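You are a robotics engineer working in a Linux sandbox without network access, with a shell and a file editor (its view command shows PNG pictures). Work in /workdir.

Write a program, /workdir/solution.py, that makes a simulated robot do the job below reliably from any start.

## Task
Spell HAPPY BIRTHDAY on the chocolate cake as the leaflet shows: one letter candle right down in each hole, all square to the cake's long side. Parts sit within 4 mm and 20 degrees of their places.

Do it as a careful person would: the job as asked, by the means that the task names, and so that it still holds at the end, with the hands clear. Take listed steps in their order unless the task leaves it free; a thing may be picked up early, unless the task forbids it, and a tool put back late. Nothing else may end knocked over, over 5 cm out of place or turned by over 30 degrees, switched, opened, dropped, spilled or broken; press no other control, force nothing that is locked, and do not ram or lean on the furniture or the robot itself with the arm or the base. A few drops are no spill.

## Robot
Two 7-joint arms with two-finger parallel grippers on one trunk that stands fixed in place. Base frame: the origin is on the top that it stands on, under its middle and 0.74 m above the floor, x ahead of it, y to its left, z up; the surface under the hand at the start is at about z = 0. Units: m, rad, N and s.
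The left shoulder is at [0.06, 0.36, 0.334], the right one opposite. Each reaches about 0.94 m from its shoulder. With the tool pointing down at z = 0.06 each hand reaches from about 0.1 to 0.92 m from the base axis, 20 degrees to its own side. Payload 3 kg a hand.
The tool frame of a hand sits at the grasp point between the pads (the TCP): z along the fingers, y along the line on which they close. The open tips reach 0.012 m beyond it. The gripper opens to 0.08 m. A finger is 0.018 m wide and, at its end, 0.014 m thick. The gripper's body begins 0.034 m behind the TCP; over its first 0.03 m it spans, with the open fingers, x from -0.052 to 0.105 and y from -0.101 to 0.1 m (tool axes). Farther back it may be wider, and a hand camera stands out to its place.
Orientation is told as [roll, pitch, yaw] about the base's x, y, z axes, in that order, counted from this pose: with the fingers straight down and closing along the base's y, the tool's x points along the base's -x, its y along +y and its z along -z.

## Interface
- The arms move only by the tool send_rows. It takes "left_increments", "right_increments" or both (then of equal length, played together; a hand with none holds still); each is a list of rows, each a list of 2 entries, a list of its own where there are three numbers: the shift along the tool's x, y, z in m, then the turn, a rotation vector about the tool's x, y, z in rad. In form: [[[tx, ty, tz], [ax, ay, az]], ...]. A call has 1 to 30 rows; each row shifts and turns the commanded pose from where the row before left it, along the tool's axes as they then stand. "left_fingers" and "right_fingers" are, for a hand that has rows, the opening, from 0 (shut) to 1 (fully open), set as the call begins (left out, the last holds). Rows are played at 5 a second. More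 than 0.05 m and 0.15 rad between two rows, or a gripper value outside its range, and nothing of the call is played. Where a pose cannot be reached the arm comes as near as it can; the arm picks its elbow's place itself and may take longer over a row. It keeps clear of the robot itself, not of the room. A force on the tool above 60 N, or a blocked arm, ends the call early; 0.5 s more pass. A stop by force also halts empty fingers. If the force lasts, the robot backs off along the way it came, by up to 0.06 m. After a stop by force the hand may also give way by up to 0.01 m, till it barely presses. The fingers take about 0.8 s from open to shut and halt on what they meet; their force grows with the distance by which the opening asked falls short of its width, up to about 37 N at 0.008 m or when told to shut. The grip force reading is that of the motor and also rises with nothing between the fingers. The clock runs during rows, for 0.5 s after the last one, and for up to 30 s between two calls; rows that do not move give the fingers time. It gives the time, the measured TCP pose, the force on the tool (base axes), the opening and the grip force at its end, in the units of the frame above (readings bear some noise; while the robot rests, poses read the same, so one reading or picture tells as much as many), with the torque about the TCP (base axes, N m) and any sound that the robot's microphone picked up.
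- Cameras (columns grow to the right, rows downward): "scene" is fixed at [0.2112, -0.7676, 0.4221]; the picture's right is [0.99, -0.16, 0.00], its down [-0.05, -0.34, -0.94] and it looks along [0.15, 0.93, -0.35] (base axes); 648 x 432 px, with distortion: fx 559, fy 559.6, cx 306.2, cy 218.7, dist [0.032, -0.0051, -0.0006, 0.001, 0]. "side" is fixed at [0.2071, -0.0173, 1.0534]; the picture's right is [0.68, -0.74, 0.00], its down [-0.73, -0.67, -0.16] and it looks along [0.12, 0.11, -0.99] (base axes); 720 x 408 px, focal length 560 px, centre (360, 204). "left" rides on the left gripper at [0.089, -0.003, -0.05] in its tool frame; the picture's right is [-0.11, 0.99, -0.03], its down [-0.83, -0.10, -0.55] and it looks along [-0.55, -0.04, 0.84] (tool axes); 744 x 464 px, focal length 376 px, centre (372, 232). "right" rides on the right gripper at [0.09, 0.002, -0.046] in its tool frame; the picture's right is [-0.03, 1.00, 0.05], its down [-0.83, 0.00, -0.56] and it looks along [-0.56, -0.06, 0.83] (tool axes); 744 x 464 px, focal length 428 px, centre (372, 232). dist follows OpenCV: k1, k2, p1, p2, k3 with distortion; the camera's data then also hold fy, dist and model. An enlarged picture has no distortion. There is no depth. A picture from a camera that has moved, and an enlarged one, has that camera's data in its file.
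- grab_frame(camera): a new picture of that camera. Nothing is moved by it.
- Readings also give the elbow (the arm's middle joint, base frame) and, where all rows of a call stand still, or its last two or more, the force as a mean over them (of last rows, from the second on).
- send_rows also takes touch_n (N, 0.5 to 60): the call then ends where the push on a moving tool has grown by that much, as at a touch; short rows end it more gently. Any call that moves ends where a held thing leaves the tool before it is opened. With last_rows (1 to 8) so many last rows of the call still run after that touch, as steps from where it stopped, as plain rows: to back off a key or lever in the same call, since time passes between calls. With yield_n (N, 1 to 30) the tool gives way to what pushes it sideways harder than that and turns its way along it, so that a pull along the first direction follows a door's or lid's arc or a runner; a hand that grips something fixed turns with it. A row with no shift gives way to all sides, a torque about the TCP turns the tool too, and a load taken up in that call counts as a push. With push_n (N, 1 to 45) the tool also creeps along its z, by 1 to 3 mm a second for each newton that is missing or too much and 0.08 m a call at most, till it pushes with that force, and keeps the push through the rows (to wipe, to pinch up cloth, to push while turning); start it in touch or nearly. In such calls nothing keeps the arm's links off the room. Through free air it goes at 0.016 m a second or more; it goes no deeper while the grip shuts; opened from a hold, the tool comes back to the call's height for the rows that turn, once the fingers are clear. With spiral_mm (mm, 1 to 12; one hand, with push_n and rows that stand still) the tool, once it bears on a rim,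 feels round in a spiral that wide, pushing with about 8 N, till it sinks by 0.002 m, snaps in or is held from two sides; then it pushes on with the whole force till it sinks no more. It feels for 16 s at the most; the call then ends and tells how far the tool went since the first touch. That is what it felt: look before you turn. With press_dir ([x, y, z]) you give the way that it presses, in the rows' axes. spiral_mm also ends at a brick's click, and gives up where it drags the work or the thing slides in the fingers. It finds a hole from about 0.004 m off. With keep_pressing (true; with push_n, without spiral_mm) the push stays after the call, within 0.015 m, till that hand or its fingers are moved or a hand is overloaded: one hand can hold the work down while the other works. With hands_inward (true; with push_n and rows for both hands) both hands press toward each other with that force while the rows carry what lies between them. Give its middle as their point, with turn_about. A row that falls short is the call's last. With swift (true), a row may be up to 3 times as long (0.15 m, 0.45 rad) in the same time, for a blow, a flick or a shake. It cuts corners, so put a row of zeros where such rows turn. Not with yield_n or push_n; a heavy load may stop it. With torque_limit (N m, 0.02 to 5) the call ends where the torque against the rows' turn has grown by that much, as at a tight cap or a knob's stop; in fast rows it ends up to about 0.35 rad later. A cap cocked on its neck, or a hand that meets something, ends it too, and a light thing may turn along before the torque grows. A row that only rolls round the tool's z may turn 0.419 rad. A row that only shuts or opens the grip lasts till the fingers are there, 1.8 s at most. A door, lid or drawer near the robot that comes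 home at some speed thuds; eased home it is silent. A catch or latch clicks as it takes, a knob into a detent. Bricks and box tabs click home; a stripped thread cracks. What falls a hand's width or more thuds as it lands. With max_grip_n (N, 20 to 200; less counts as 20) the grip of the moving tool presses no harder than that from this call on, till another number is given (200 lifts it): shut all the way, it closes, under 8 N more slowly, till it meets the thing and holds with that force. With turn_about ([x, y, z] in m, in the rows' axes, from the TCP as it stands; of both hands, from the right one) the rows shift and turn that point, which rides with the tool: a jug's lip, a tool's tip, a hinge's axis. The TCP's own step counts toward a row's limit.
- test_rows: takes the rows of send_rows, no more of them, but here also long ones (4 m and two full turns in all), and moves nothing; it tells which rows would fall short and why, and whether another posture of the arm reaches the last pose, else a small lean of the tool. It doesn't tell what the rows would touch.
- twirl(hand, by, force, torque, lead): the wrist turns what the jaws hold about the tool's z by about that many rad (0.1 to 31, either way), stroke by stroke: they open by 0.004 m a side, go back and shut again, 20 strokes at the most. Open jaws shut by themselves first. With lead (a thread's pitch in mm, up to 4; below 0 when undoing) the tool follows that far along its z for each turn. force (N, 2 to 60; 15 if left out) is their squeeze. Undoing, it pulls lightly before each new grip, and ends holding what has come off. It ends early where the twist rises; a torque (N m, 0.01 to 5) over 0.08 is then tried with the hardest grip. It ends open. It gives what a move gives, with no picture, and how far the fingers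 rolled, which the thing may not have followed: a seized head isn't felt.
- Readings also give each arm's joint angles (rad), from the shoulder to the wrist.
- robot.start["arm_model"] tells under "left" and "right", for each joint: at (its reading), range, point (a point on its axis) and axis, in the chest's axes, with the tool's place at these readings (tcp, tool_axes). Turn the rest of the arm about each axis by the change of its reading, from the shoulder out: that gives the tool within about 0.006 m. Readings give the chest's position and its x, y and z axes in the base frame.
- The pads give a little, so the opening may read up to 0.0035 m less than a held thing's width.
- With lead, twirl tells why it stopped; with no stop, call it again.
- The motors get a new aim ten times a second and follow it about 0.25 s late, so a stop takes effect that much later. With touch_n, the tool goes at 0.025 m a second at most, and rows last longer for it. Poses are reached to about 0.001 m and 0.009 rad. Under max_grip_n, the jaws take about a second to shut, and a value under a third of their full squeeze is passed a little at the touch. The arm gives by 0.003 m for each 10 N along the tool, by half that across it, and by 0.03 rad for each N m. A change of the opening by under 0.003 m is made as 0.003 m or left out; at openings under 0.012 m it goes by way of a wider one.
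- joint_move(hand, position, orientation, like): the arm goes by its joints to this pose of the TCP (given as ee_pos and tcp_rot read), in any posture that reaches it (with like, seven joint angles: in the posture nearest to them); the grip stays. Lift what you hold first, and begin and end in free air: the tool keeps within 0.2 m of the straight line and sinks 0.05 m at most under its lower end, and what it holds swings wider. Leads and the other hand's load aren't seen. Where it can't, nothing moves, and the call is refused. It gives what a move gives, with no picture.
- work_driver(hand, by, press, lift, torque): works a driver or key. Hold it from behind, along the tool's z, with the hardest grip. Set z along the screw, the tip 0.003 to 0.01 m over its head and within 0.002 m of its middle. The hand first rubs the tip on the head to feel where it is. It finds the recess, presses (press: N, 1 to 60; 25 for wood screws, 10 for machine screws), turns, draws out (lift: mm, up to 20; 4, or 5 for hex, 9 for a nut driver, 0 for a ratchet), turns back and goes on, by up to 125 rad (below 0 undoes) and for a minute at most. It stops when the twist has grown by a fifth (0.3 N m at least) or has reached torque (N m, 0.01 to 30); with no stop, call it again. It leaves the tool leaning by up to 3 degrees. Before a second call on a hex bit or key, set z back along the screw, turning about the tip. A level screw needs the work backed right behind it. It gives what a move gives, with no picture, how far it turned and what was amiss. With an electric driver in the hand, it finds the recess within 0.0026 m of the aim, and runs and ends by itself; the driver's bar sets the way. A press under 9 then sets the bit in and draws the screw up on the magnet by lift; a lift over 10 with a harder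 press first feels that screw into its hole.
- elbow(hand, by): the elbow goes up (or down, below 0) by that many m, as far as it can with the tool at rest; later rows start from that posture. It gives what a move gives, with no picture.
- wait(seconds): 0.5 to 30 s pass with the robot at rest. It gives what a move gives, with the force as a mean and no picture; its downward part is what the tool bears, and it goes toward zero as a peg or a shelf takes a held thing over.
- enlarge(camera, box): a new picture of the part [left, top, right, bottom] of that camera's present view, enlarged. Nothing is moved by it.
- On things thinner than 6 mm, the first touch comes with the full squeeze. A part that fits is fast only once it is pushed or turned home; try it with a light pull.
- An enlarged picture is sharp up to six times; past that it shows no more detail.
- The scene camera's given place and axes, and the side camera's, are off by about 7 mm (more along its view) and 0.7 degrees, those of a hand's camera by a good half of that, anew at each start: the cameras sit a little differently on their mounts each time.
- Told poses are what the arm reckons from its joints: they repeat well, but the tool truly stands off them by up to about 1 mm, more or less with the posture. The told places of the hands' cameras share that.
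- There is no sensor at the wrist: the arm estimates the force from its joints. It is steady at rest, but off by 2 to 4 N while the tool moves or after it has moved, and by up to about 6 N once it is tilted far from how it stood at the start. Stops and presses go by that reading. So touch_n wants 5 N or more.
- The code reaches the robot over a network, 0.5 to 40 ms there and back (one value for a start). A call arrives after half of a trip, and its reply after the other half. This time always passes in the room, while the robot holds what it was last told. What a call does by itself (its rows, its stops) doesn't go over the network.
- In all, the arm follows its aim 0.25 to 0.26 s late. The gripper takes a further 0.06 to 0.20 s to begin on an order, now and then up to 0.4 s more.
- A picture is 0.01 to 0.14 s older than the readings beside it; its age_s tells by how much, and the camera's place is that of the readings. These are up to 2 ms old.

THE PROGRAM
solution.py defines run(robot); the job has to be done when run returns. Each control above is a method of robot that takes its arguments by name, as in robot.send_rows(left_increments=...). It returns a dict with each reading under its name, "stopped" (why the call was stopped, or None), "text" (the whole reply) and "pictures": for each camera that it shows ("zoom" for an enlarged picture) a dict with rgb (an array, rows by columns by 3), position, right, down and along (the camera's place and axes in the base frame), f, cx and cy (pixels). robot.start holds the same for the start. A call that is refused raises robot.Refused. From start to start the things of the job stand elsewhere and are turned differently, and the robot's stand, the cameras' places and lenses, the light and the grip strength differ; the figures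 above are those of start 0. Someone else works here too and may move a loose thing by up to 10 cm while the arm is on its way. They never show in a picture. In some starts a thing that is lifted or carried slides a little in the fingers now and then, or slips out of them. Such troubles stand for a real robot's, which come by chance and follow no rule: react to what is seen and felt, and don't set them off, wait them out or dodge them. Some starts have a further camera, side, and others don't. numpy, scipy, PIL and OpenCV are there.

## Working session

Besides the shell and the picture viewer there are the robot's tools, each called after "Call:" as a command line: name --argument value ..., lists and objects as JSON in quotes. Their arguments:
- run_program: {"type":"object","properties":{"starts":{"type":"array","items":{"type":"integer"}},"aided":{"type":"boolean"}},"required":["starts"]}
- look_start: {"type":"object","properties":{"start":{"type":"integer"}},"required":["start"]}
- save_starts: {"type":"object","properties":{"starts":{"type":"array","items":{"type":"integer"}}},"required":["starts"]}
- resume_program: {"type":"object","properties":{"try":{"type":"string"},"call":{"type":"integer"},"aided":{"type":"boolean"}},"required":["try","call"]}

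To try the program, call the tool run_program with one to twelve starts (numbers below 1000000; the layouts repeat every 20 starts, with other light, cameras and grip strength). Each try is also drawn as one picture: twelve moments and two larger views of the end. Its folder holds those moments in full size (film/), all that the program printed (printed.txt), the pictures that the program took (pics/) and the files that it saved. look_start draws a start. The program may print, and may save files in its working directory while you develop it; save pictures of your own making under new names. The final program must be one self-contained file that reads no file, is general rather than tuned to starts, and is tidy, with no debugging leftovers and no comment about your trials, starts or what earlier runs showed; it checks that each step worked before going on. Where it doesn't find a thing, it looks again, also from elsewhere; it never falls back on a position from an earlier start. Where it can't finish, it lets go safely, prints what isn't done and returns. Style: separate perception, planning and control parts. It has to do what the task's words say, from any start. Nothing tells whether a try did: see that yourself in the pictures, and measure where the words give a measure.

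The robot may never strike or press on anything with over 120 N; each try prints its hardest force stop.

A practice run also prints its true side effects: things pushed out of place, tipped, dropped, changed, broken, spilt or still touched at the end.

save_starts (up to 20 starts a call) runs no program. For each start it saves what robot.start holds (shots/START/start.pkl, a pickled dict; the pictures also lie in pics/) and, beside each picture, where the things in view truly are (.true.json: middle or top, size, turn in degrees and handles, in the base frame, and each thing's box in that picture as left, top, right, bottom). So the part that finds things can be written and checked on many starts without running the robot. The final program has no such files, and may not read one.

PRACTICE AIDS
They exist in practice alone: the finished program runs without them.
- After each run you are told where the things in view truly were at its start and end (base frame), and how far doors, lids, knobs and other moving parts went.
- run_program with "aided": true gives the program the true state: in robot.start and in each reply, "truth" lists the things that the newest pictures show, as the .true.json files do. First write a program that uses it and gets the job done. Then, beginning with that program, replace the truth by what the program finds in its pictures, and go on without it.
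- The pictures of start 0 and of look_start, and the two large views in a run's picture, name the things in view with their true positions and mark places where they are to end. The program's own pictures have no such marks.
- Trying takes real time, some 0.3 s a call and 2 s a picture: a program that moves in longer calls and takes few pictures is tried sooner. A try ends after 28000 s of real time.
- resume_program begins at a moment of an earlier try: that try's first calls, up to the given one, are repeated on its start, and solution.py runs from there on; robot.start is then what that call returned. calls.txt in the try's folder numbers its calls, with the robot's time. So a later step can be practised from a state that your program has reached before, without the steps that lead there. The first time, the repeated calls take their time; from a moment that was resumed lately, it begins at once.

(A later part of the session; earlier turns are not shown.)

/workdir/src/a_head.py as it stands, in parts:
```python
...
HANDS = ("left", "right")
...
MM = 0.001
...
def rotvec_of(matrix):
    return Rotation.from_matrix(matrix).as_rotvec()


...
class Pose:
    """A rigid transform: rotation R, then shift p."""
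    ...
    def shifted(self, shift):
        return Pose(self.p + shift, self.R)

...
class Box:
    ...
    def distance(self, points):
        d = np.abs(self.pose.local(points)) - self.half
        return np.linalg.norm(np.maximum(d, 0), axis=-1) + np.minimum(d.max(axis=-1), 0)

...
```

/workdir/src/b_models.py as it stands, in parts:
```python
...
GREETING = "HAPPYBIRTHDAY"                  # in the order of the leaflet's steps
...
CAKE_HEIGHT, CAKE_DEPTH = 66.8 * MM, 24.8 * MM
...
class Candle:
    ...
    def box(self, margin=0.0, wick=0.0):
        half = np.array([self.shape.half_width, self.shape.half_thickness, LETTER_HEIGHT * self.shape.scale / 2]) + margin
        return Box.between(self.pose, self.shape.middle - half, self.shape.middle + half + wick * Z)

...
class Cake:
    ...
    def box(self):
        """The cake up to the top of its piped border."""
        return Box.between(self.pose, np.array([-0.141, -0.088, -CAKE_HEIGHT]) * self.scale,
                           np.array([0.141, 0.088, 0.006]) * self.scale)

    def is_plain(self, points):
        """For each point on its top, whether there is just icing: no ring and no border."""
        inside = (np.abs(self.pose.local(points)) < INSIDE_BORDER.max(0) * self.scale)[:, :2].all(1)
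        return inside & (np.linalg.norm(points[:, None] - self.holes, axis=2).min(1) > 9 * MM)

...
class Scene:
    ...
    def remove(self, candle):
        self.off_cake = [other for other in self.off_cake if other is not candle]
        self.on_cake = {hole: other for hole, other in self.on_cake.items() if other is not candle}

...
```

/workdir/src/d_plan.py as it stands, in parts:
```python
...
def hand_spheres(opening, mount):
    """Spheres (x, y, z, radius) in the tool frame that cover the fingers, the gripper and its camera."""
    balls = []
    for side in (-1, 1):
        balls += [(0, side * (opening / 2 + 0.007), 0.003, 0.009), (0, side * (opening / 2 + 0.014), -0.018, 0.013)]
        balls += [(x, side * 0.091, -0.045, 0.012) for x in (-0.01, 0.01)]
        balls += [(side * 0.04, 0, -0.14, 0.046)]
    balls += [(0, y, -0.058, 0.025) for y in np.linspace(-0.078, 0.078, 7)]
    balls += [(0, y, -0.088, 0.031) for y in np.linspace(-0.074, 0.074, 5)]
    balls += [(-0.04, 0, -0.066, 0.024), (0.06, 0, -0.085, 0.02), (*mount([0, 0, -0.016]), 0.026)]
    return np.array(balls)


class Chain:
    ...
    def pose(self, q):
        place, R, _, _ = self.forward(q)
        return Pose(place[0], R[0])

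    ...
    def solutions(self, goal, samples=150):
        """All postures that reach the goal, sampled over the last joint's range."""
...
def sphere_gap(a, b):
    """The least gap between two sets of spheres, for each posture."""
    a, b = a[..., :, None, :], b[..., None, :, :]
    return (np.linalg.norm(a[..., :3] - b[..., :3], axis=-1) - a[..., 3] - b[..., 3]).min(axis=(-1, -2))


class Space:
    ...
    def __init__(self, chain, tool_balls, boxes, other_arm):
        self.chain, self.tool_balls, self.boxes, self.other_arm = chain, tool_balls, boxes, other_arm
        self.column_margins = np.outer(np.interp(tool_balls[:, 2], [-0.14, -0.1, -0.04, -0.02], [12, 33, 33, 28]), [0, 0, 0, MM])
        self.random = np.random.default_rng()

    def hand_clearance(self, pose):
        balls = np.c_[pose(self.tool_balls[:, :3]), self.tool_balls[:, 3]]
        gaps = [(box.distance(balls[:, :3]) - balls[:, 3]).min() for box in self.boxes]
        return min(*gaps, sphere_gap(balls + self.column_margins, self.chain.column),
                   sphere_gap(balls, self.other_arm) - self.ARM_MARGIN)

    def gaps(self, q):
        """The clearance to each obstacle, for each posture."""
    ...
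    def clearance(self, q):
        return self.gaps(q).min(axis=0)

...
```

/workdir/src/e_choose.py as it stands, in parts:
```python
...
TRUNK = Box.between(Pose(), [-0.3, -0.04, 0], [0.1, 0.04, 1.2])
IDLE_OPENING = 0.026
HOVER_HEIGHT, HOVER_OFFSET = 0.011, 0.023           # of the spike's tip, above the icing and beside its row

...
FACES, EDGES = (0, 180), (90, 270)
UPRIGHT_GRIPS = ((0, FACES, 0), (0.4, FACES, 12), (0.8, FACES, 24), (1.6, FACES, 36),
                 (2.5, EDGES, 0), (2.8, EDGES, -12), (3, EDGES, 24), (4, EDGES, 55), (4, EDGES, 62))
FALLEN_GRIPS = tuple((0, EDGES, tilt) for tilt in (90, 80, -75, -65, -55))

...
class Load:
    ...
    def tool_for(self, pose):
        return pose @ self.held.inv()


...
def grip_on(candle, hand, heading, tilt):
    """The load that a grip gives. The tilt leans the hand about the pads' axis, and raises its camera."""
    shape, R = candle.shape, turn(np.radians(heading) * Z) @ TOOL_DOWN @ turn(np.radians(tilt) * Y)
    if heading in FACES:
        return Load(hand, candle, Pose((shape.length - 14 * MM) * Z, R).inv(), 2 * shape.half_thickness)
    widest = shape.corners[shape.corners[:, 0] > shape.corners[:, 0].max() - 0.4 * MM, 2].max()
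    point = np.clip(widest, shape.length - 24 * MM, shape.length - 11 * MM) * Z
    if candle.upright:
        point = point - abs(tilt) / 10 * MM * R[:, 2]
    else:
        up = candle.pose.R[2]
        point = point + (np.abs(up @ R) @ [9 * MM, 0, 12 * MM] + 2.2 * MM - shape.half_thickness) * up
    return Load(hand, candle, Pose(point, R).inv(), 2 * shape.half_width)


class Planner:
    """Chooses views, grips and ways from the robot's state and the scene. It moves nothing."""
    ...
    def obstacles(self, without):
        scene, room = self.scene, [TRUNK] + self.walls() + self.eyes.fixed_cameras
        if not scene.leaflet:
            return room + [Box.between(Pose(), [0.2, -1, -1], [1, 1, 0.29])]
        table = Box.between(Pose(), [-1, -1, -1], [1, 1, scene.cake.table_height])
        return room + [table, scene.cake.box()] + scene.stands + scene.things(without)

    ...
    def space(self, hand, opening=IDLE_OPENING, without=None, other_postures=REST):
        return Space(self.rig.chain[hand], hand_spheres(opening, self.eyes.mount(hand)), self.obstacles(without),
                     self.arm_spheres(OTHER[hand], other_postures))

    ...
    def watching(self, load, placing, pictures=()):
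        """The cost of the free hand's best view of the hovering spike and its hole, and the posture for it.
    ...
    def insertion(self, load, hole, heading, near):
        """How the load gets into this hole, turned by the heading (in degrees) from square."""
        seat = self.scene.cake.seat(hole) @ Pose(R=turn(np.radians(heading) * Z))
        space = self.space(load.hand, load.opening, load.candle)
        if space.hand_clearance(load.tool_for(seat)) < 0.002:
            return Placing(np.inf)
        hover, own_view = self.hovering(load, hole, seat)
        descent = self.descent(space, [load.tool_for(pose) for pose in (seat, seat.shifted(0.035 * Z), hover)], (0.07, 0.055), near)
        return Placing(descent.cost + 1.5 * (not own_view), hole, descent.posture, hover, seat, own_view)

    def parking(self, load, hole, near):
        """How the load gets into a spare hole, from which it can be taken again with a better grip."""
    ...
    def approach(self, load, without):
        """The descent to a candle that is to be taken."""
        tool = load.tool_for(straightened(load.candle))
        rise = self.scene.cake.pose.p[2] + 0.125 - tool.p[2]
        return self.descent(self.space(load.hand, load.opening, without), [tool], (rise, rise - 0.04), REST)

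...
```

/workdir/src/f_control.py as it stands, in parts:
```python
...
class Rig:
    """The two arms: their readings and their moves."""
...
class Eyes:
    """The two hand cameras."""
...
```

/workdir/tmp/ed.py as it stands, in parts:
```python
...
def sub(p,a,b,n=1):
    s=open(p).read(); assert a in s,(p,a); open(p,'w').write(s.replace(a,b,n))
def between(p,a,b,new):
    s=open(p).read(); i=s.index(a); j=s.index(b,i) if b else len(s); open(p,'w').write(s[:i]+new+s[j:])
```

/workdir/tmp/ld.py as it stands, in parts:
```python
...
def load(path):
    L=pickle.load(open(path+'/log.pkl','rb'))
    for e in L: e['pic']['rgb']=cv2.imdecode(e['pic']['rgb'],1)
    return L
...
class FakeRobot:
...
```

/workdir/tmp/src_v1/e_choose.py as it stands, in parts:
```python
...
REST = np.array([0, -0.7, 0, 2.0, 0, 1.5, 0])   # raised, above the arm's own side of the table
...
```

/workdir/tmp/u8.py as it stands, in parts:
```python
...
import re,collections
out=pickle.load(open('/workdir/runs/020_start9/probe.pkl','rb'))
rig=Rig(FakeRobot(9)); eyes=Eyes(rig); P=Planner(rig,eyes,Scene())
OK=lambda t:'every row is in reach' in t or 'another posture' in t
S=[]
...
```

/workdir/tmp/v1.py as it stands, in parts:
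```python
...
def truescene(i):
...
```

```bash
cd /workdir && cat tmp/ld.py; echo -----; cat tmp/ed.py; echo -----; cat tmp/v1.py; echo ----; cat tmp/v2.py
```

```text
import pickle,glob,cv2,numpy as np,sys,time
sys.path.insert(0,'/workdir/tmp')
from kin0 import things,start
np.set_printoptions(suppress=True,linewidth=170,precision=4)
def load(path):
    L=pickle.load(open(path+'/log.pkl','rb'))
    for e in L: e['pic']['rgb']=cv2.imdecode(e['pic']['rgb'],1)
    return L
SETS={0:'/workdir/runs/005_start0',**{i:f'/workdir/runs/006_start{i}' for i in(4,7,8,9,10,12,16,18)}}
def mont(ims,cols,sc=1,out='/workdir/tmp/m.png'):
    h,w=ims[0].shape[:2]
    ims=[cv2.resize(i if i.ndim==3 else np.dstack([i]*3),(int(w*sc),int(h*sc)),interpolation=cv2.INTER_AREA) for i in ims]
    while len(ims)%cols: ims.append(ims[0]*0)
    cv2.imwrite(out,np.vstack([np.hstack(ims[r:r+cols]) for r in range(0,len(ims),cols)])[...,::-1])
def src(*fs):
    for f in fs: exec(compile(open(glob.glob(f'/workdir/src/{f}*.py')[0]).read(),f,'exec'),globals())
def toolof(e,h=None):
    r=e['reading'];h=h or e['hand']
    return Pose(r[h+'_ee_pos'],Rotation.from_euler('xyz',r[h+'_tcp_rot']).as_matrix()@TOOL_DOWN)
def picof(e,fix=None):
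    p=e['pic']; c=told_camera(p)
    return Picture(p['rgb'],c@fix if fix else c,p['f'],np.array([p['cx'],p['cy']])-0.5,e['hand'])
def overlay(pic,cand,pose=None,covers=(),size=200,reach=0.03,spike=False,at=None):
    pose=pose or cand.pose; c=replace(cand,pose=pose)
    v=CandleView(pic,c,[WOOD,CHOCOLATE] if 'PAL' not in globals() else PAL,list(covers),0.003)
    u=pic.project(c.middle if at is None else at); k=size/(2*reach/pic.pixel_size(c.middle))
    M=np.array([[-k,0,size/2+k*u[0]],[0,-k,size/2+k*u[1]]]); im=cv2.warpAffine(pic.rgb,M,(size,size))
    for sp in [False]+[True]*spike:
        P,N,o,w=v.edges(pose,0.0015,sp)
        for q,oo,ww in zip(pic.project(P)@M[:,:2].T+M[:,2],o,w):
            cv2.circle(im,tuple(np.rint(q).astype(int).tolist()),0 if size<300 else 1,(0,255,0) if ww>0.5 and abs(oo)<max(0.0005,v.grain) else (255,255,255) if ww>0.5 else (0,0,255),-1)
    return im
def srcall():
    for f in sorted(glob.glob('/workdir/src/*.py')): exec(compile(open(f).read(),f,'exec'),globals())
_SH={}
def thaw(x):
    if isinstance(x,tuple) and len(x) and isinstance(x[0],str):
        if x[0]=='@jpg': return cv2.imdecode(x[1],1)
        if x[0]=='@shape':
            if x[1:] not in _SH: _SH[x[1:]]=Shape(*x[1:])
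            return _SH[x[1:]]
        if x[0]=='@obj':
            o=object.__new__(globals()[x[1]]); o.__dict__.update(thaw(x[2])); return o
    if isinstance(x,(list,tuple)): return type(x)(thaw(v) for v in x)
    if isinstance(x,dict): return {k:thaw(v) for k,v in x.items()}
    return x
def D(pat): return thaw(pickle.load(open(sorted(glob.glob('/workdir/runs/'+pat+'*'))[0],'rb')))
class FakeRobot:
    class Refused(Exception): pass
    def __init__(s,i): s.start=start(i)
def world(pat,i):
    "planner in the state of a setback dump"
    scene,ld,corr,reading,pics=D(pat); rig=Rig(FakeRobot(i)); eyes=Eyes(rig); eyes.correction=corr; rig.reading=reading
    return Planner(rig,eyes,scene),ld,pics
-----
import os; os.chdir('/workdir')
def sub(p,a,b,n=1):
    s=open(p).read(); assert a in s,(p,a); open(p,'w').write(s.replace(a,b,n))
def between(p,a,b,new):
    s=open(p).read(); i=s.index(a); j=s.index(b,i) if b else len(s); open(p,'w').write(s[:i]+new+s[j:])
-----
exec(open('/workdir/tmp/ld.py').read()); srcall()
def truescene(i):
    T=things(i); c=[t for t in T if 'cake' in t['name']][0]; s=c['size'][0]/0.2962
    z0=c['foot_top_z'][0]; sc=Scene(Cake(Pose([*c['centre'][:2],z0+CAKE_HEIGHT*s],turn(Z*np.radians(c['yaw']))),s))
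    l=[t for t in T if 'leaflet' in t['name']][0]; R=turn(Z*np.radians(l['yaw']))@turn(X*np.radians(60))
    sc.leaflet=Box(Pose(np.array(l['centre'])+0.012*R[:,2]*[1,1,0],R),np.array([0.218,0.158,0.011]))
    for t in T:
        if 'letter' in t['name']:
            sh=Shape(t['name'][7].upper(),s); sc.off_cake.append(Candle(sh,Pose(np.array(t['centre'])-sh.length/2*Z,turn(Z*np.radians(t['yaw']))),np.array(COLOURS[sh.letter])))
    for sg in (1,-1):
        P=np.array([k.pose.p[:2] for k in sc.off_cake if k.pose.p[1]*sg>0],np.float32); m,sz,a=cv2.minAreaRect(P)
        sc.stands.append(Box(Pose([*m,z0+0.013*s],turn(Z*np.radians(a))),np.array([0.105,0.105,0.013])*s))
    return sc
def plan(i):
    rig=Rig(FakeRobot(i)); eyes=Eyes(rig); sc=truescene(i); P=Planner(rig,eyes,sc); rig.reading=dict(rig.reading)
    for h in HANDS: rig.reading[h+'_joint angles']=REST
    t0=time.time(); out='%2d(%d) '%(i,len(sc.off_cake))
    out+=''.join(str(len(P.views_around(HANDS,st.pose.p+0.03*Z,3,((58,0.3),(58,0.4),(45,0.5))))) for st in sc.stands)
    hole=0
    while hole<13:
        P.tried.clear()
        try: ld=P.picking(hole)
        except Setback: out+=' !!'+GREETING[hole]; hole+=1; continue
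        sc.remove(ld.candle); pl=P.placing(ld,hole,ld.source.posture); tilt=round(np.degrees(angle_between(ld.held.R[:,2],-Z)))
        out+=' %s%s%s%s%s:%.0f'%(GREETING[hole],ld.hand[0],'E'*int(ld.width>0.012),tilt or '','' if pl.own_view else 'b',ld.source.cost+pl.cost)
        ld.candle.pose=pl.seat; sc.on_cake[pl.hole]=ld.candle
        if pl.hole==hole: sc.done.add(hole); hole+=1
        else: out+='>%d'%pl.hole
    return out+' %.0fs'%(time.time()-t0)
if __name__=='__main__':
    from multiprocessing import Pool
    with Pool(2) as p:
        for r in p.imap(plan,list(map(int,sys.argv[1:])) or range(20)): print(r,flush=True)
----
exec(open('/workdir/tmp/v1.py').read().split("if __name__")[0])
for i,L,hole in ((12,'B',5),(13,'B',5),(15,'B',5),(17,'B',5),(9,'A',1),(9,'R',7)):
    rig=Rig(FakeRobot(i)); eyes=Eyes(rig); sc=truescene(i); P=Planner(rig,eyes,sc)
    c=min([k for k in sc.off_cake if k.letter==L],key=lambda k:k.pose.p[0]); print(i,L,c.pose.p,np.linalg.norm(np.abs(c.pose.p[:2])-[0.06,0.36]))
    if L=='R': sc.off_cake=[k for k in sc.off_cake if k.letter not in 'API']
    for h,hd in product(HANDS,EDGES):
        s=' %s %3d'%(h[0],hd)
        for tilt in (-24,-12,0,24,40,55,62):
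            ld=grip_on(c,h,hd,tilt); sp=P.space(h,ld.opening,c); T=ld.tool_for(c.pose); q=rig.chain[h].solutions(T)
            s+=' |%d: h%d %s %.1f'%(tilt,sp.hand_clearance(T)*1000,'q%d'%(sp.clearance(q).max()*1000) if len(q) else '-',P.approach(ld,c).cost)
        print(s.replace(' inf',''))
```

```bash
cd /workdir && cat > tmp/v3.py <<'EOF'
exec(open('/workdir/tmp/v1.py').read().split("if __name__")[0])
for i,L,hole in ((12,'B',5),(13,'B',5),(14,'B',5),(15,'B',5),(17,'B',5),(18,'B',5)):
    rig=Rig(FakeRobot(i)); eyes=Eyes(rig); sc=truescene(i); P=Planner(rig,eyes,sc); rig.reading=dict(rig.reading)
    for h in HANDS: rig.reading[h+'_joint angles']=REST
    for k in range(hole):
        c=min([c for c in sc.off_cake if c.letter==GREETING[k]],key=lambda k:k.pose.p[0]); sc.remove(c); c.pose=sc.cake.seat(k); sc.on_cake[k]=c; sc.done.add(k)
    c=min([k for k in sc.off_cake if k.letter==L],key=lambda k:k.pose.p[0]); print(i,L,c.pose.p,np.degrees(rotvec_of(c.pose.R)[2]).round(),np.linalg.norm(np.abs(c.pose.p[:2])-[0.06,0.36]).round(3),'cake',sc.cake.pose.p,np.degrees(rotvec_of(sc.cake.pose.R)[2]).round())
    for h,hd in product(HANDS,FACES+EDGES):
        s=''
        for tilt in (-24,-18,-12,-6,0,12,24,36,55):
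            ld=grip_on(c,h,hd,tilt); a=P.approach(ld,c)
            if np.isfinite(a.cost):
                seat=sc.cake.seat(hole); sp=P.space(h,ld.opening,c)
                ins=P.insertion(ld,hole,0,a.posture)
                s+=' |%d: %.1f h%d ins %.1f'%(tilt,a.cost,sp.hand_clearance(ld.tool_for(seat))*1000,ins.cost)
                if np.isfinite(ins.cost): s+=' w%.1f'%P.watching(ld,ins)[0]
                else:
                    pk=P.parking(ld,hole,a.posture); s+=' park %.1f'%pk.cost
                    if np.isfinite(pk.cost): s+=' w%.1f'%P.watching(ld,pk)[0]
        if s: print(' %s %3d'%(h[0],hd)+s)
EOF
time python tmp/v3.py
```

```text
12 B [ 0.195   0.247  -0.0026] -76.0 0.176 cake [0.285  0.028  0.0591] -95.0
 l 180 |-6: 10.2 h5 ins inf park 4.4 w0.9
 r 180 |-6: 2.5 h5 ins 1.2 w1.8
 r  90 |12: 2.7 h0 ins inf park inf
 r 270 |-18: 1.8 h0 ins inf park inf |-12: 2.8 h0 ins inf park inf
13 B [ 0.261   0.339  -0.0032] -94.0 0.202 cake [0.291  0.062  0.0562] -53.0
 l  90 |24: 4.0 h0 ins inf park inf |36: 0.9 h1 ins inf park inf
 r  90 |24: 1.6 h0 ins inf park inf |36: 1.8 h1 ins inf park inf
 r 270 |-12: 1.7 h0 ins inf park inf |-6: 1.8 h0 ins inf park inf |0: 2.1 h-1 ins inf park inf
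14 B [ 0.234   0.29   -0.0022] -106.0 0.188 cake [ 0.388  -0.002   0.0582] -86.0
 l  90 |36: 1.5 h2 ins 1.4 w2.5
 r  90 |36: 1.3 h2 ins 1.3 w1.9
 r 270 |-24: 1.7 h1 ins inf park inf |-18: 1.5 h0 ins inf park inf |-12: 1.4 h0 ins inf park inf |-6: 1.5 h0 ins inf park inf
15 B [0.23   0.306  0.0006] -110.0 0.178 cake [ 0.342  -0.021   0.0639] -81.0
 l  90 |36: 2.5 h2 ins 1.4 w2.3
 r  90 |36: 1.4 h2 ins 1.3 w2.5
 r 270 |-24: 1.5 h1 ins inf park inf |-18: 1.4 h1 ins inf park inf |-12: 1.5 h0 ins inf park inf |-6: 1.8 h0 ins inf park inf
17 B [0.256  0.353  0.0026] -86.0 0.196 cake [0.39   0.079  0.0659] -90.0
 l  90 |36: 0.9 h2 ins 1.4 w1.7
 r  90 |24: 2.1 h1 ins inf park inf |36: 3.8 h2 ins 1.6 w1.1
 r 270 |-24: 2.2 h1 ins inf park inf |-18: 1.7 h1 ins inf park inf |-12: 1.7 h0 ins inf park inf |-6: 2.0 h0 ins inf park inf |0: 4.0 h0 ins inf park inf
18 B [0.239  0.311  0.0053] -97.0 0.186 cake [0.36   0.051  0.0618] -74.0
 l  90 |36: 1.8 h1 ins inf park inf
 r  90 |36: 1.5 h1 ins inf park inf
 r 270 |-12: 1.7 h0 ins inf park inf |-6: 1.8 h-1 ins inf park inf
real	0m10.819s
user	0m10.625s
sys	0m0.236s
```

```bash
cd /workdir && cat > tmp/e1.py <<'EOF'
exec(open('/workdir/tmp/ed.py').read())
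sub('src/b_models.py','''    def is_plain(self, points):''','''    def parts(self):
        """Boxes round its body and the four runs of its border."""
        corners = [((-141, -88, -CAKE_HEIGHT / MM), (141, 88, 1))]
        for side in (-1, 1):
            corners += [((-141, side * 68, 0), (141, side * 88, 6)), ((side * 121, -88, 0), (side * 141, 88, 6))]
        return [Box.between(self.pose, *np.array(pair) * MM * self.scale) for pair in corners]

    def is_plain(self, points):''')
p='src/e_choose.py'
sub(p,"return room + [table, scene.cake.box()] + scene.stands","return room + [table] + scene.cake.parts() + scene.stands")
sub(p,"point = np.clip(widest, shape.length - 24 * MM, shape.length - 11 * MM) * Z\n    if candle.upright:\n        point = point - abs(tilt) / 10 * MM * R[:, 2]",
"point = min(widest, shape.length - 17 * MM) * Z\n    if candle.upright:\n        point = point - 5 * MM * R[:, 2]")
sub(p,"(2.5, EDGES, 0), (2.8, EDGES, -12), (3, EDGES, 24), (4, EDGES, 55), (4, EDGES, 62))","(2.5, EDGES, 0), (2.8, EDGES, -14), (3, EDGES, 24), (3.2, EDGES, 36), (4, EDGES, 52), (4, EDGES, 62))")
sub(p,"HOVER_HEIGHT, HOVER_OFFSET =","RELEASE_HEIGHT = 0.003                              # above the hole's bottom, so as not to press on the cake\nHOVER_HEIGHT, HOVER_OFFSET =")
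sub(p,"""        if space.hand_clearance(load.tool_for(seat)) < 0.002:""","""        release = seat.shifted(RELEASE_HEIGHT * Z)
        if space.hand_clearance(load.tool_for(release)) < 0.002:""")
sub(p,"for pose in (seat, seat.shifted(0.035 * Z), hover)]","for pose in (release, seat.shifted(0.035 * Z), hover)]")
EOF
python tmp/e1.py && time python tmp/v3.py; time python tmp/v1.py 9 12
```

```text
12 B [ 0.195   0.247  -0.0026] -76.0 0.176 cake [0.285  0.028  0.0591] -95.0
 l 180 |-6: 10.2 h10 ins inf park 4.1 w1.9
 r 180 |-6: 2.5 h10 ins 0.8 w1.8
 r  90 |12: 2.7 h3 ins 1.1 w1.6 |24: 2.6 h3 ins 1.1 w4.1
 r 270 |-12: 2.7 h3 ins 1.1 w1.5
13 B [ 0.261   0.339  -0.0032] -94.0 0.202 cake [0.291  0.062  0.0562] -53.0
 l  90 |24: 3.8 h3 ins 2.5 w2.0 |36: 0.8 h3 ins 1.7 w1.9
 r  90 |24: 1.5 h3 ins 1.1 w2.1 |36: 1.7 h3 ins 1.2 w2.0
 r 270 |-12: 1.6 h3 ins 1.2 w2.1 |-6: 1.7 h3 ins 1.4 w2.1 |0: 2.0 h3 ins 1.4 w2.1
14 B [ 0.234   0.29   -0.0022] -106.0 0.188 cake [ 0.388  -0.002   0.0582] -86.0
 l  90 |36: 1.4 h3 ins 1.2 w2.2
 r  90 |36: 1.2 h3 ins 1.1 w1.9
 r 270 |-24: 1.8 h3 ins 1.1 w1.1 |-18: 1.5 h3 ins 1.1 w1.1 |-12: 1.2 h3 ins 1.1 w1.1 |-6: 1.3 h3 ins 1.1 w1.1
15 B [0.23   0.306  0.0006] -110.0 0.178 cake [ 0.342  -0.021   0.0639] -81.0
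 l  90 |36: 2.4 h3 ins 1.2 w2.3
 r  90 |36: 1.4 h3 ins 1.1 w2.5
 r 270 |-24: 1.6 h3 ins 1.1 w1.6 |-18: 1.4 h4 ins 1.1 w1.3 |-12: 1.3 h4 ins 1.1 w1.3 |-6: 1.8 h4 ins 1.1 w1.3
17 B [0.256  0.353  0.0026] -86.0 0.196 cake [0.39   0.079  0.0659] -90.0
 l  90 |36: 0.9 h3 ins 1.2 w1.7
 r  90 |24: 2.1 h3 ins 1.2 w0.8 |36: 3.8 h3 ins 1.3 w0.8
 r 270 |-24: 2.3 h3 ins 1.2 w0.8 |-18: 1.7 h4 ins 1.2 w0.8 |-12: 1.6 h4 ins 1.1 w0.8 |-6: 1.9 h4 ins 1.2 w0.9
18 B [0.239  0.311  0.0053] -97.0 0.186 cake [0.36   0.051  0.0618] -74.0
 l  90 |36: 1.7 h2 ins 1.3 w2.0
 r  90 |36: 1.4 h2 ins 1.2 w1.6
 r 270 |-12: 1.6 h2 ins 1.1 w1.7 |-6: 1.6 h2 ins 1.2 w1.7
 9(13) 33 Hr:3 Ar:2 Pr:3 PrE24:7>10 Pl:3 Yl:2 Br:2 Ir12:3 !!R Tr:2 Hr:4 Dl12:4 AlE14:8>12 Al:3 Yl12:3 54s
12(13) 33 Hr:3 Al:3 Pl:3 Pr:3 Yr:4 BrE14:3 Ir:3 Rl:3 Tr:3 HrE14:8>12 Hl:3 Dl:2 Ar:3 Yr12:4 59s
real	0m16.543s
user	0m16.472s
sys	0m0.264s

real	0m59.486s
user	1m51.559s
sys	0m1.198s
```

```bash
cd /workdir && cat > tmp/v4.py <<'EOF'
exec(open('/workdir/tmp/v1.py').read().split("if __name__")[0])
i=9
rig=Rig(FakeRobot(i)); eyes=Eyes(rig); sc=truescene(i); P=Planner(rig,eyes,sc); rig.reading=dict(rig.reading)
for h in HANDS: rig.reading[h+'_joint angles']=REST
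for c in sc.off_cake: print(c.letter,c.pose.p,np.degrees(rotvec_of(c.pose.R)[2]).round(),np.linalg.norm(np.abs(c.pose.p[:2])-[0.06,0.36]).round(3))
print(sc.cake.pose.p,np.degrees(rotvec_of(sc.cake.pose.R)[2]).round(),sc.cake.scale,[(s.pose.p,s.half) for s in sc.stands])
allc=list(sc.off_cake)
def show(c,tilts):
  for h,hd in product(HANDS,FACES+EDGES):
    s=''
    for tilt in tilts:
        ld=grip_on(c,h,hd,tilt); sp=P.space(h,ld.opening,c); T=ld.tool_for(c.pose)
        balls=np.c_[T(sp.tool_balls[:,:3]),sp.tool_balls[:,3]]
        g=[(b.distance(balls[:,:3])-balls[:,3]).min() for b in sp.boxes]+[sphere_gap(balls+sp.column_margins,sp.chain.column),sphere_gap(balls,sp.other_arm)-sp.ARM_MARGIN]
        others=[k for k in sc.off_cake if k is not c]
        names=['room']*(len(sp.boxes)-len(others)-1-2-5-1)+['table']+['cake']*5+['stand']*2+['leaf']+[k.letter for k in others]+['col','oth']
        k=np.argmin(g)
        if g[k]>-0.02: s+=' |%d: %s %d %.1f'%(tilt,names[k],g[k]*1000,P.approach(ld,c).cost)
    if s: print(' %s %3d'%(h[0],hd)+s.replace(' inf',''))
near=lambda L:min([k for k in allc if k.letter==L],key=lambda k:np.linalg.norm(np.abs(k.pose.p[:2])-[0.06,0.36]))
print('A'); show(near('A'),(-36,-24,-14,-6,0,12,24,36,45,52,62))
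print('R, all'); show(near('R'),(-65,-55,-45,-36,-24,-14,0,24,36,45,52,62,70,80))
print('R, alone'); sc.off_cake=[near('R')]; show(near('R'),(-65,-55,-45,-36,-24,-14,0,24,36,45,52,62,70,80))
EOF
time python tmp/v4.py
```

```text
H [ 0.327  -0.444   0.0046] -102.0 0.28
A [0.397  0.122  0.0046] -95.0 0.413
P [ 0.249  -0.433   0.0046] -106.0 0.203
P [0.321  0.132  0.0046] -106.0 0.347
Y [0.415  0.244  0.0046] -109.0 0.373
B [0.243  0.141  0.0046] -109.0 0.285
I [ 0.319  -0.504   0.0046] -95.0 0.296
R [ 0.176  -0.363   0.0046] -99.0 0.116
T [0.405  0.185  0.0046] -102.0 0.387
H [0.336  0.254  0.0046] -99.0 0.296
D [ 0.332  -0.379   0.0046] -84.0 0.273
A [ 0.253  -0.371   0.0046] -88.0 0.193
Y [0.329  0.191  0.0046] -88.0 0.318
[ 0.32   -0.093   0.0679] -93.0 1.0465901417960837 [(array([0.329 , 0.1925, 0.0116]), array([0.1099, 0.1099, 0.0136])), (array([ 0.282 , -0.3986,  0.0116]), array([0.1099, 0.1099, 0.0136]))]
A
 l   0 |-36: oth -10 |-24: oth -9 |-14: oth -9 |-6: oth -8 |0: oth -7 |12: oth -6 |24: oth -4 |36: P -12 |45: P -19 |52: P -19 |62: P -19
 l 180 |-36: oth -2 |-24: oth -4 |-14: oth -6 |-6: oth -7 |0: oth -7 |12: oth -8 |24: oth -9 |36: oth -10 |45: oth -9 |52: cake -10
 l  90 |12: oth -5 |24: D -8
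 l 270 |-36: stand -12 |-24: P 2 3.2 |-14: D 0 |-6: P 0 |0: P 0 |12: oth -14
 r   0 |-36: col -11 |-24: col -10 |-14: col -10 |-6: col -9 |0: col -8 |12: col -7 |24: col -5 |36: P -12 |45: P -19 |52: P -19 |62: P -19
 r 180 |-36: stand -4 |-24: col -5 |-14: col -7 |-6: col -8 |0: col -8 |12: col -9 |24: col -10 |36: col -11 |45: col -10 |52: col -10
 r  90 |12: col -9 |24: D -8
 r 270 |-36: stand -16 |-24: P 2 3.1 |-14: D 1 |-6: P 0 |0: P 0 |12: P -1 |24: col -19
R, all
 l 270 |-45: stand -18 |-36: stand 0 |-24: oth -8
 r 270 |-36: stand -3 |-24: col -9
R, alone
 l  90 |45: oth -19 |52: oth -5 |62: stand 1 |70: stand -10
 l 270 |-45: stand -18 |-36: stand 0 |-24: oth -8
 r  90 |52: col -11 |62: stand 1 |70: stand -10
 r 270 |-36: stand -3 |-24: col -9
real	0m0.933s
user	0m1.069s
sys	0m0.060s
```

```bash
cd /workdir && ls runs | tail -12; ls runs/018_start4 | grep -v pkl; ls runs/018_start4/film | head -30; du -sh runs
```

```text
013_start0
014_start0
015_start0
017_start0
018_start1
018_start2
018_start3
018_start4
018_start5
018_start6
019_start2
020_start9
calls.txt
film
film.png
log.txt
pics
printed.txt
solution.py
00_0s.png
01_44s.png
02_73s.png
03_113s.png
04_171s.png
05_217s.png
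06_302s.png
07_378s.png
08_521s.png
09_716s.png
10_795s.png
11_928s.png
832M	runs
```

View /workdir/start0/pics/000_scene.png

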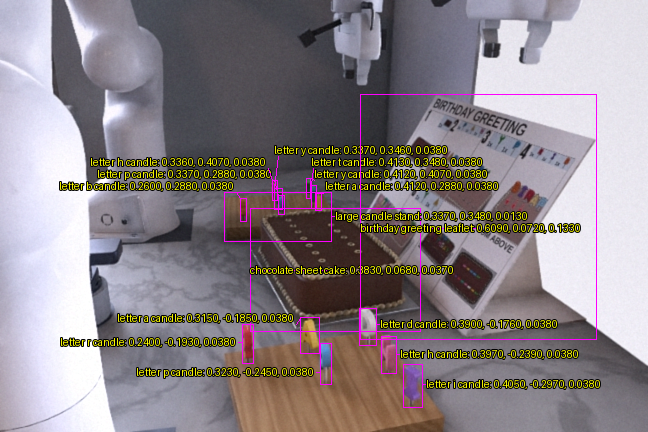

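```bash
cd /workdir && python - <<'EOF'
import cv2,glob,numpy as np
fs=sorted(glob.glob('runs/018_start4/film/*.png'))
ims=[cv2.imread(f) for f in fs[4:10]]
print(ims[0].shape)
h,w=ims[0].shape[:2]; s=560/w
ims=[cv2.resize(i,None,fx=s,fy=s,interpolation=cv2.INTER_AREA) for i in ims]
cv2.imwrite('tmp/m.png',np.vstack([np.hstack(ims[:3]),np.hstack(ims[3:])]))
EOF
cat runs/020_start9/printed.txt | cut -c1-220 | head -40; cat runs/020_start9/solution.py | tail -40
```

```text
(400, 640, 3)
        return False

    def run(self):
        for hole in range(len(GREETING)):
            if not self.set_letter(hole):
                break
        self.get_clear()
        for hand in HANDS:
            self.rest(hand)
        print("Not set:", [GREETING[hole] for hole in self.scene.empty_holes])


GRIP_FORCE = 20


def run(robot):
    Job(robot).run()
import pickle
def run(robot):
    J=Job(robot); rig=J.rig; J.get_clear()
    for h in HANDS: J.rest(h)
    out=[]; rnd=np.random.default_rng(1); sh=Shape('R',1.0)
    def ask(tag,h,g):
        d=rig.aim[h].inv()@g
        try: t=robot.test_rows(**{h+'_increments':[[d.p.tolist(),rotvec_of(d.R).tolist()]]})['text']
        except robot.Refused as e: t='REF '+str(e)
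        out.append((tag,h,g.p,g.R,t))
    for h,yaw,tilt in product(HANDS,(60,75,90,105,120,255,270,285),(-24,-12,0,30,40,50,60,70,80)):
        g=Pose([0.176,-0.363,0.006],turn(Z*np.radians(yaw-99)))@face_grip(sh,0,tilt)
        if len(rig.chain[h].solutions(g)): ask((yaw,tilt),h,g)
    n=0
    while n<700:
        h=HANDS[rnd.integers(2)]; b=h if rnd.random()<0.7 else OTHER[h]
        p=np.array([0.06,SIDE[b]*0.36,0])+rnd.uniform(0.11,0.25)*direction(-SIDE[b]*rnd.uniform(-0.4,1.0),0)
        g=Pose(p,turn(Z*rnd.uniform(0,6.283)))@face_grip(sh,0,rnd.choice([0,0,12,24,40,55,70]))
        q=rig.chain[h].solutions(g)
        if not len(q): continue
        sp=J.planner.space(h); sp.boxes=ROOM[:1]; c=sp.clearance(q).max()+0.025*(b!=h)
        if 0.008<c<0.055: ask(b,h,g); n+=1
    pickle.dump(out,open('probe.pkl','wb'))
```

View /workdir/tmp/m.png

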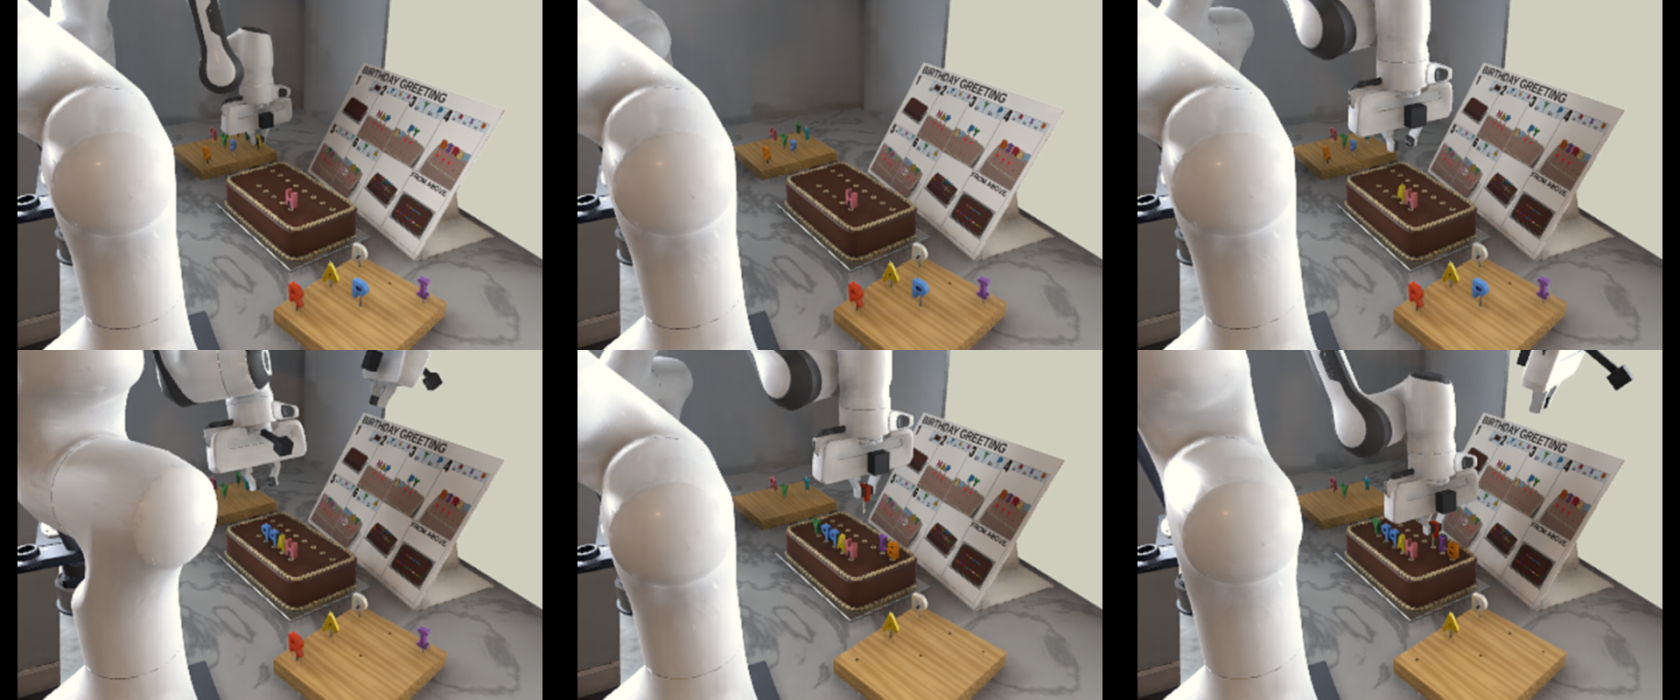

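```bash
cd /workdir && cat > tmp/e2.py <<'EOF'
exec(open('/workdir/tmp/ed.py').read())
p='src/d_plan.py'
s=open(p).read()
if "(side * 0.04, 0, -0.14, 0.046)" in s:
    sub(p,"        balls += [(side * 0.04, 0, -0.14, 0.046)]\n","")
    sub(p,"    balls += [(-0.04, 0, -0.066, 0.024), (0.06","    balls += [(0, 0, -0.135, 0.048), (0, -0.06, -0.135, 0.032)]\n    balls += [(-0.04, 0, -0.066, 0.024), (0.06")
    sub(p,"np.outer(np.interp(tool_balls[:, 2], [-0.14, -0.1, -0.04, -0.02], [12, 33, 33, 28]), [0, 0, 0, MM])",
      "np.outer(np.where((tool_balls[:, 2] > -0.03) | (tool_balls[:, 0] > 0.05), 28, 33), [0, 0, 0, MM])")
    sub('src/e_choose.py',"point = min(widest, shape.length - 17 * MM) * Z","point = min(widest, shape.length - max(10, 18 * np.cos(np.radians(tilt))) * MM) * Z")
EOF
python tmp/e2.py; cat tmp/u8.py; cat > tmp/u9.py <<'EOF'
exec(open('/workdir/tmp/v1.py').read().split("if __name__")[0])
rig=Rig(FakeRobot(9)); eyes=Eyes(rig); sc=truescene(9); P=Planner(rig,eyes,sc)
out=pickle.load(open('/workdir/runs/020_start9/probe.pkl','rb'))
ok=[];bad=[]
for tag,h,p,R,t in out:
    g=Pose(p,R); q=rig.chain[h].solutions(g); sp=P.space(h); sp.boxes=[TRUNK]; c=sp.clearance(q).max()
    good='every row is in reach' in t or ('another posture' in t and 'no other posture' not in t.lower())
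    (ok if good else bad).append((c,t))
print(len(ok),len(bad)); 
from collections import Counter
import re
print(Counter(re.sub(r'[-\d.]+','#',t)[-130:] for c,t in ok).most_common(3)); print(Counter(re.sub(r'[-\d.]+','#',t)[-130:] for c,t in bad).most_common(4))
b=np.arange(-30,42,3)/1000
print(b*1000); print(np.histogram([c for c,t in ok],b)[0]); print(np.histogram([c for c,t in bad],b)[0])
EOF
python tmp/u9.py; python tmp/v4.py | tail -22
```

```text
exec(open('/workdir/tmp/ld.py').read()); srcall()
import re,collections
out=pickle.load(open('/workdir/runs/020_start9/probe.pkl','rb'))
rig=Rig(FakeRobot(9)); eyes=Eyes(rig); P=Planner(rig,eyes,Scene())
OK=lambda t:'every row is in reach' in t or 'another posture' in t
S=[]
for tag,h,p,R,t in out:
    g=Pose(p,R); b=tag if tag in HANDS else 'right'; ch=rig.chain[h]; col=rig.chain[b].column
    q=ch.solutions(g,300); balls=hand_spheres(FACE_OPENING,eyes.mount(h))
    up,fore,hand=ch.spheres(q,balls)
    gap=lambda idx:sphere_gap(hand[0][idx],col)*1000
    f=[gap([0,1,5,6]),gap([2,3,7,8]+list(range(10,22))),gap([22]),gap([23,24]),gap([4,9]),sphere_gap(fore[:,[4,-3,-2,-1]],col).max()*1000,3.04-q[:,3].min()]
    if tag in HANDS: S.append((b==h,OK(t),*f))
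    else: print(h[0],tag,OK(t),np.round(f[:6]).astype(int),end='\n' if OK(t) else '; ') if OK(t) or min(f[:6])>12 else 0
S=np.array(S); pickle.dump(S,open('/workdir/tmp/S.pkl','wb')); print()
for own in (1,0):
    for k,n in enumerate(['fing','body','back','cam','flange','wrist']):
        A=S[(S[:,0]==own)&(S[:,2:8].argmin(1)==k)]
        print(own,n,' '.join('%d:%d/%d'%(a,A[(A[:,2+k]>=a)&(A[:,2+k]<a+6),1].sum(),((A[:,2+k]>=a)&(A[:,2+k]<a+6)).sum()) for a in range(6,66,6)))
426 375
[('every row is in reach', 200), ("hort: row # (row #: the arm would meet the robot's body; short by # m and # rad; another posture of the arm reaches the last pose)", 125), (' # (row #: joint #, # at its end (# is at the shoulder); short by # m and # rad; another posture of the arm reaches the last pose)', 89)]
[(' m and # rad; no clear posture reaches the last pose from here; it does with the tool turned by [#, #, #] rad about the base axes)', 271), ("hort: row # (row #: the arm would meet the robot's body; short by # m and # rad; no clear posture reaches the last pose from here)", 74), ('l short: row # (row #: the arm would meet the other arm; short by # m and # rad; no clear posture reaches the last pose from here)', 25), (' # (row #: joint #, # at its end (# is at the shoulder); short by # m and # rad; no clear posture reaches the last pose from here)', 5)]
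[-30. -27. -24. -21. -18. -15. -12.  -9.  -6.  -3.   0.   3.   6.   9.  12.  15.  18.  21.  24.  27.  30.  33.  36.  39.]
[ 0  0  3  1  4  5  6  4  5 20 31 58 42 40 40 44 48 26 18  8  5  7  5]
[ 5  8 18 33 34 37 46 32 42 28 13 10  2  0  0  1  0  3  0  0  1  0  0]
D [ 0.332  -0.379   0.0046] -84.0 0.273
A [ 0.253  -0.371   0.0046] -88.0 0.193
Y [0.329  0.191  0.0046] -88.0 0.318
[ 0.32   -0.093   0.0679] -93.0 1.0465901417960837 [(array([0.329 , 0.1925, 0.0116]), array([0.1099, 0.1099, 0.0136])), (array([ 0.282 , -0.3986,  0.0116]), array([0.1099, 0.1099, 0.0136]))]
A
 l   0 |-36: oth -10 |-24: oth -9 |-14: oth -9 |-6: oth -8 |0: oth -7 |12: oth -6 |24: oth -4 |36: P -12 |45: P -19 |52: P -19 |62: P -19
 l 180 |-36: oth -2 |-24: oth -4 |-14: oth -6 |-6: oth -7 |0: oth -7 |12: oth -8 |24: oth -9 |36: oth -10 |45: oth -9 |52: oth -9 |62: oth -10
 l  90 |12: oth -5 |24: D -8
 l 270 |-36: stand -12 |-24: P 2 3.2 |-14: D 0 |-6: P 0 |0: P 0 |12: P -1 |24: R -8
 r   0 |-36: col -11 |-24: col -10 |-14: col -10 |-6: col -9 |0: col -8 |12: col -7 |24: col -5 |36: P -12 |45: P -19 |52: P -19 |62: P -19
 r 180 |-36: stand -4 |-24: col -5 |-14: col -7 |-6: col -8 |0: col -8 |12: col -9 |24: col -10 |36: col -11 |45: col -10 |52: col -10 |62: col -11
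 r  90 |12: col -4 |24: D -8
 r 270 |-36: stand -16 |-24: P 2 3.1 |-14: D 1 |-6: P 0 |0: P 0 |12: P -1 |24: R -8
R, all
 l  90 |45: oth -19
 l 270 |-45: stand -13 |-36: stand 2 |-24: oth -8
 r 270 |-45: stand -17 |-36: stand 0 |-24: col -9
R, alone
 l  90 |45: oth -19 |52: oth -7 |62: oth 5 |70: stand -3 |80: stand -16
 l 270 |-45: stand -13 |-36: stand 2 |-24: oth -8
 r  90 |52: col -7 |62: stand 8 1.5 |70: stand -3 |80: stand -16
 r 270 |-45: stand -17 |-36: stand 0 |-24: col -9
```

```bash
cd /workdir && cat > tmp/e3.py <<'EOF'
exec(open('/workdir/tmp/ed.py').read())
p='src/e_choose.py'
sub(p,"point = point - 5 * MM * R[:, 2]","point = point - 7 * MM * R[:, 2]")
between(p,"UPRIGHT_GRIPS = ","FALLEN_GRIPS","""UPRIGHT_GRIPS = ((0, FACES, 0), (0.4, FACES, 12), (0.8, FACES, 24), (1.6, FACES, 36),
                 *((2.5 + abs(tilt) / 50, EDGES, tilt) for tilt in (0, -12, -24, 24, 36, 48, 56, 59, 62)))
""")
EOF
python tmp/e3.py; cat >> tmp/v4.py <<'EOF'
print('R, D'); sc.off_cake=[near('R'),near('D')]; show(near('R'),(-40,-36,-33,-30,48,52,56,59,62,66))
EOF
python tmp/v4.py | tail -6; time python tmp/v1.py 9 8
```

```text
 r 270 |-45: stand -16 |-36: stand 0 |-24: col -8
R, D
 l  90 |48: oth -13 |52: oth -6 |56: oth 1 |59: oth 7 |62: oth 7 |66: D 0
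 l 270 |-40: stand -3 |-36: stand 4 |-33: oth 4 |-30: oth 1
 r  90 |48: col -14 |52: col -6 |56: col 1 |59: col 7 |62: stand 9 |66: D 0
 r 270 |-40: stand -6 |-36: stand 0 |-33: col 4 |-30: col 0
 9(13) 33 Hr:3 AlE24:9>9 Ar:3 Pr:3 PrE24:6>10 Pl:3 Yl:2 Br:2 Ir12:3 !!R Tr:2 Hr:4 Dl12:3 Al:3 Yl12:3 63s
 8(13) 33 Hl12:3 Al:3 Pl12:3 Pl12:4 Yl:3 Br:3 Ir12:3 Rl24b:5 Tr:3 Hr12:3 Dl:3 Al:4 Yl:3 50s
real	1m3.011s
user	1m51.850s
sys	0m0.519s
```

```bash
cd /workdir && cat > tmp/v5.py <<'EOF'
exec(open('/workdir/tmp/v4.py').read().split("print('A')")[0].replace("for c in sc.off_cake: print","for c in []: print"))
sc.off_cake=[near('R'),near('D')]; c=near('R')
for h,hd,tilt in (('right',90,59),('right',90,62),('left',90,59),('left',270,-34),('right',270,-33)):
    ld=grip_on(c,h,hd,tilt); sp=P.space(h,ld.opening,c); T=ld.tool_for(c.pose)
    names=['room%d'%k for k in range(len(sp.boxes)-1-1-2-5-1)]+['table']+['cake']*5+['stand']*2+['leaf','D','col','up','fore','oth']
    for dz in (0,0.03,0.06,0.1,0.13):
        q=rig.chain[h].solutions(T.shifted(dz*Z),400)
        if not len(q): print(h,hd,tilt,dz,'none'); continue
        g=sp.gaps(q); k=g.min(0).argmax(); print(h,hd,tilt,dz,len(q),[(names[j],round(g[j,k]*1000)) for j in np.argsort(g[:,k])[:3]],q[k].round(2))
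EOF
python tmp/v5.py
```

```text
[ 0.32   -0.093   0.0679] -93.0 1.0465901417960837 [(array([0.329 , 0.1925, 0.0116]), array([0.1099, 0.1099, 0.0136])), (array([ 0.282 , -0.3986,  0.0116]), array([0.1099, 0.1099, 0.0136]))]
right 90 59 0 295 [('col', 7), ('D', 9), ('stand', 14)] [-0.91  0.31  0.69  2.86 -0.19  1.1   0.21]
right 90 59 0.03 312 [('col', 4), ('D', 38), ('cake', 43)] [-0.71  0.11  0.58  2.89 -0.01  1.19  0.07]
right 90 59 0.06 326 [('col', -2), ('up', 49), ('D', 59)] [-0.63 -0.04  0.53  2.91  0.07  1.3  -0.  ]
right 90 59 0.1 331 [('col', 1), ('up', 30), ('D', 87)] [-0.55 -0.22  0.48  2.91  0.12  1.46 -0.06]
right 90 59 0.13 338 [('col', 10), ('up', 30), ('room3', 95)] [-0.38 -0.32  0.3   2.9   0.1   1.58 -0.05]
right 90 62 0 295 [('D', 1), ('stand', 9), ('col', 11)] [ 1.17 -1.67 -2.02  2.69 -1.09  2.08  1.13]
right 90 62 0.03 314 [('col', 10), ('D', 30), ('stand', 39)] [-0.73  0.17  0.58  2.86 -0.04  1.23  0.1 ]
right 90 62 0.06 331 [('col', 4), ('up', 44), ('D', 56)] [-0.82  0.02  0.71  2.87  0.04  1.33  0.03]
right 90 62 0.1 340 [('col', 6), ('up', 32), ('D', 84)] [-0.6  -0.16  0.52  2.88  0.1   1.49 -0.05]
right 90 62 0.13 347 [('col', 16), ('up', 32), ('room3', 89)] [-0.43 -0.26  0.35  2.87  0.1   1.6  -0.05]
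left 90 59 0 none
left 90 59 0.03 none
left 90 59 0.06 none
left 90 59 0.1 none
left 90 59 0.13 none
left 270 -34 0 87 [('oth', 5), ('stand', 8), ('D', 10)] [-2.39 -1.53 -1.91  0.93 -0.73  1.41 -1.78]
left 270 -34 0.03 95 [('oth', 8), ('D', 13), ('stand', 38)] [-2.44 -1.67 -1.59  0.94 -1.05  1.55 -1.68]
left 270 -34 0.06 101 [('oth', 4), ('D', 31), ('stand', 68)] [-2.45 -1.64 -1.55  0.95 -1.05  1.59 -1.65]
left 270 -34 0.1 104 [('oth', -4), ('D', 66), ('room0', 74)] [-2.44 -1.65 -1.44  0.95 -1.12  1.67 -1.61]
left 270 -34 0.13 111 [('oth', -3), ('room0', 81), ('D', 94)] [-2.45 -1.52 -1.57  0.95 -0.94  1.64 -1.62]
right 270 -33 0 none
right 270 -33 0.03 none
right 270 -33 0.06 none
right 270 -33 0.1 none
right 270 -33 0.13 none
```

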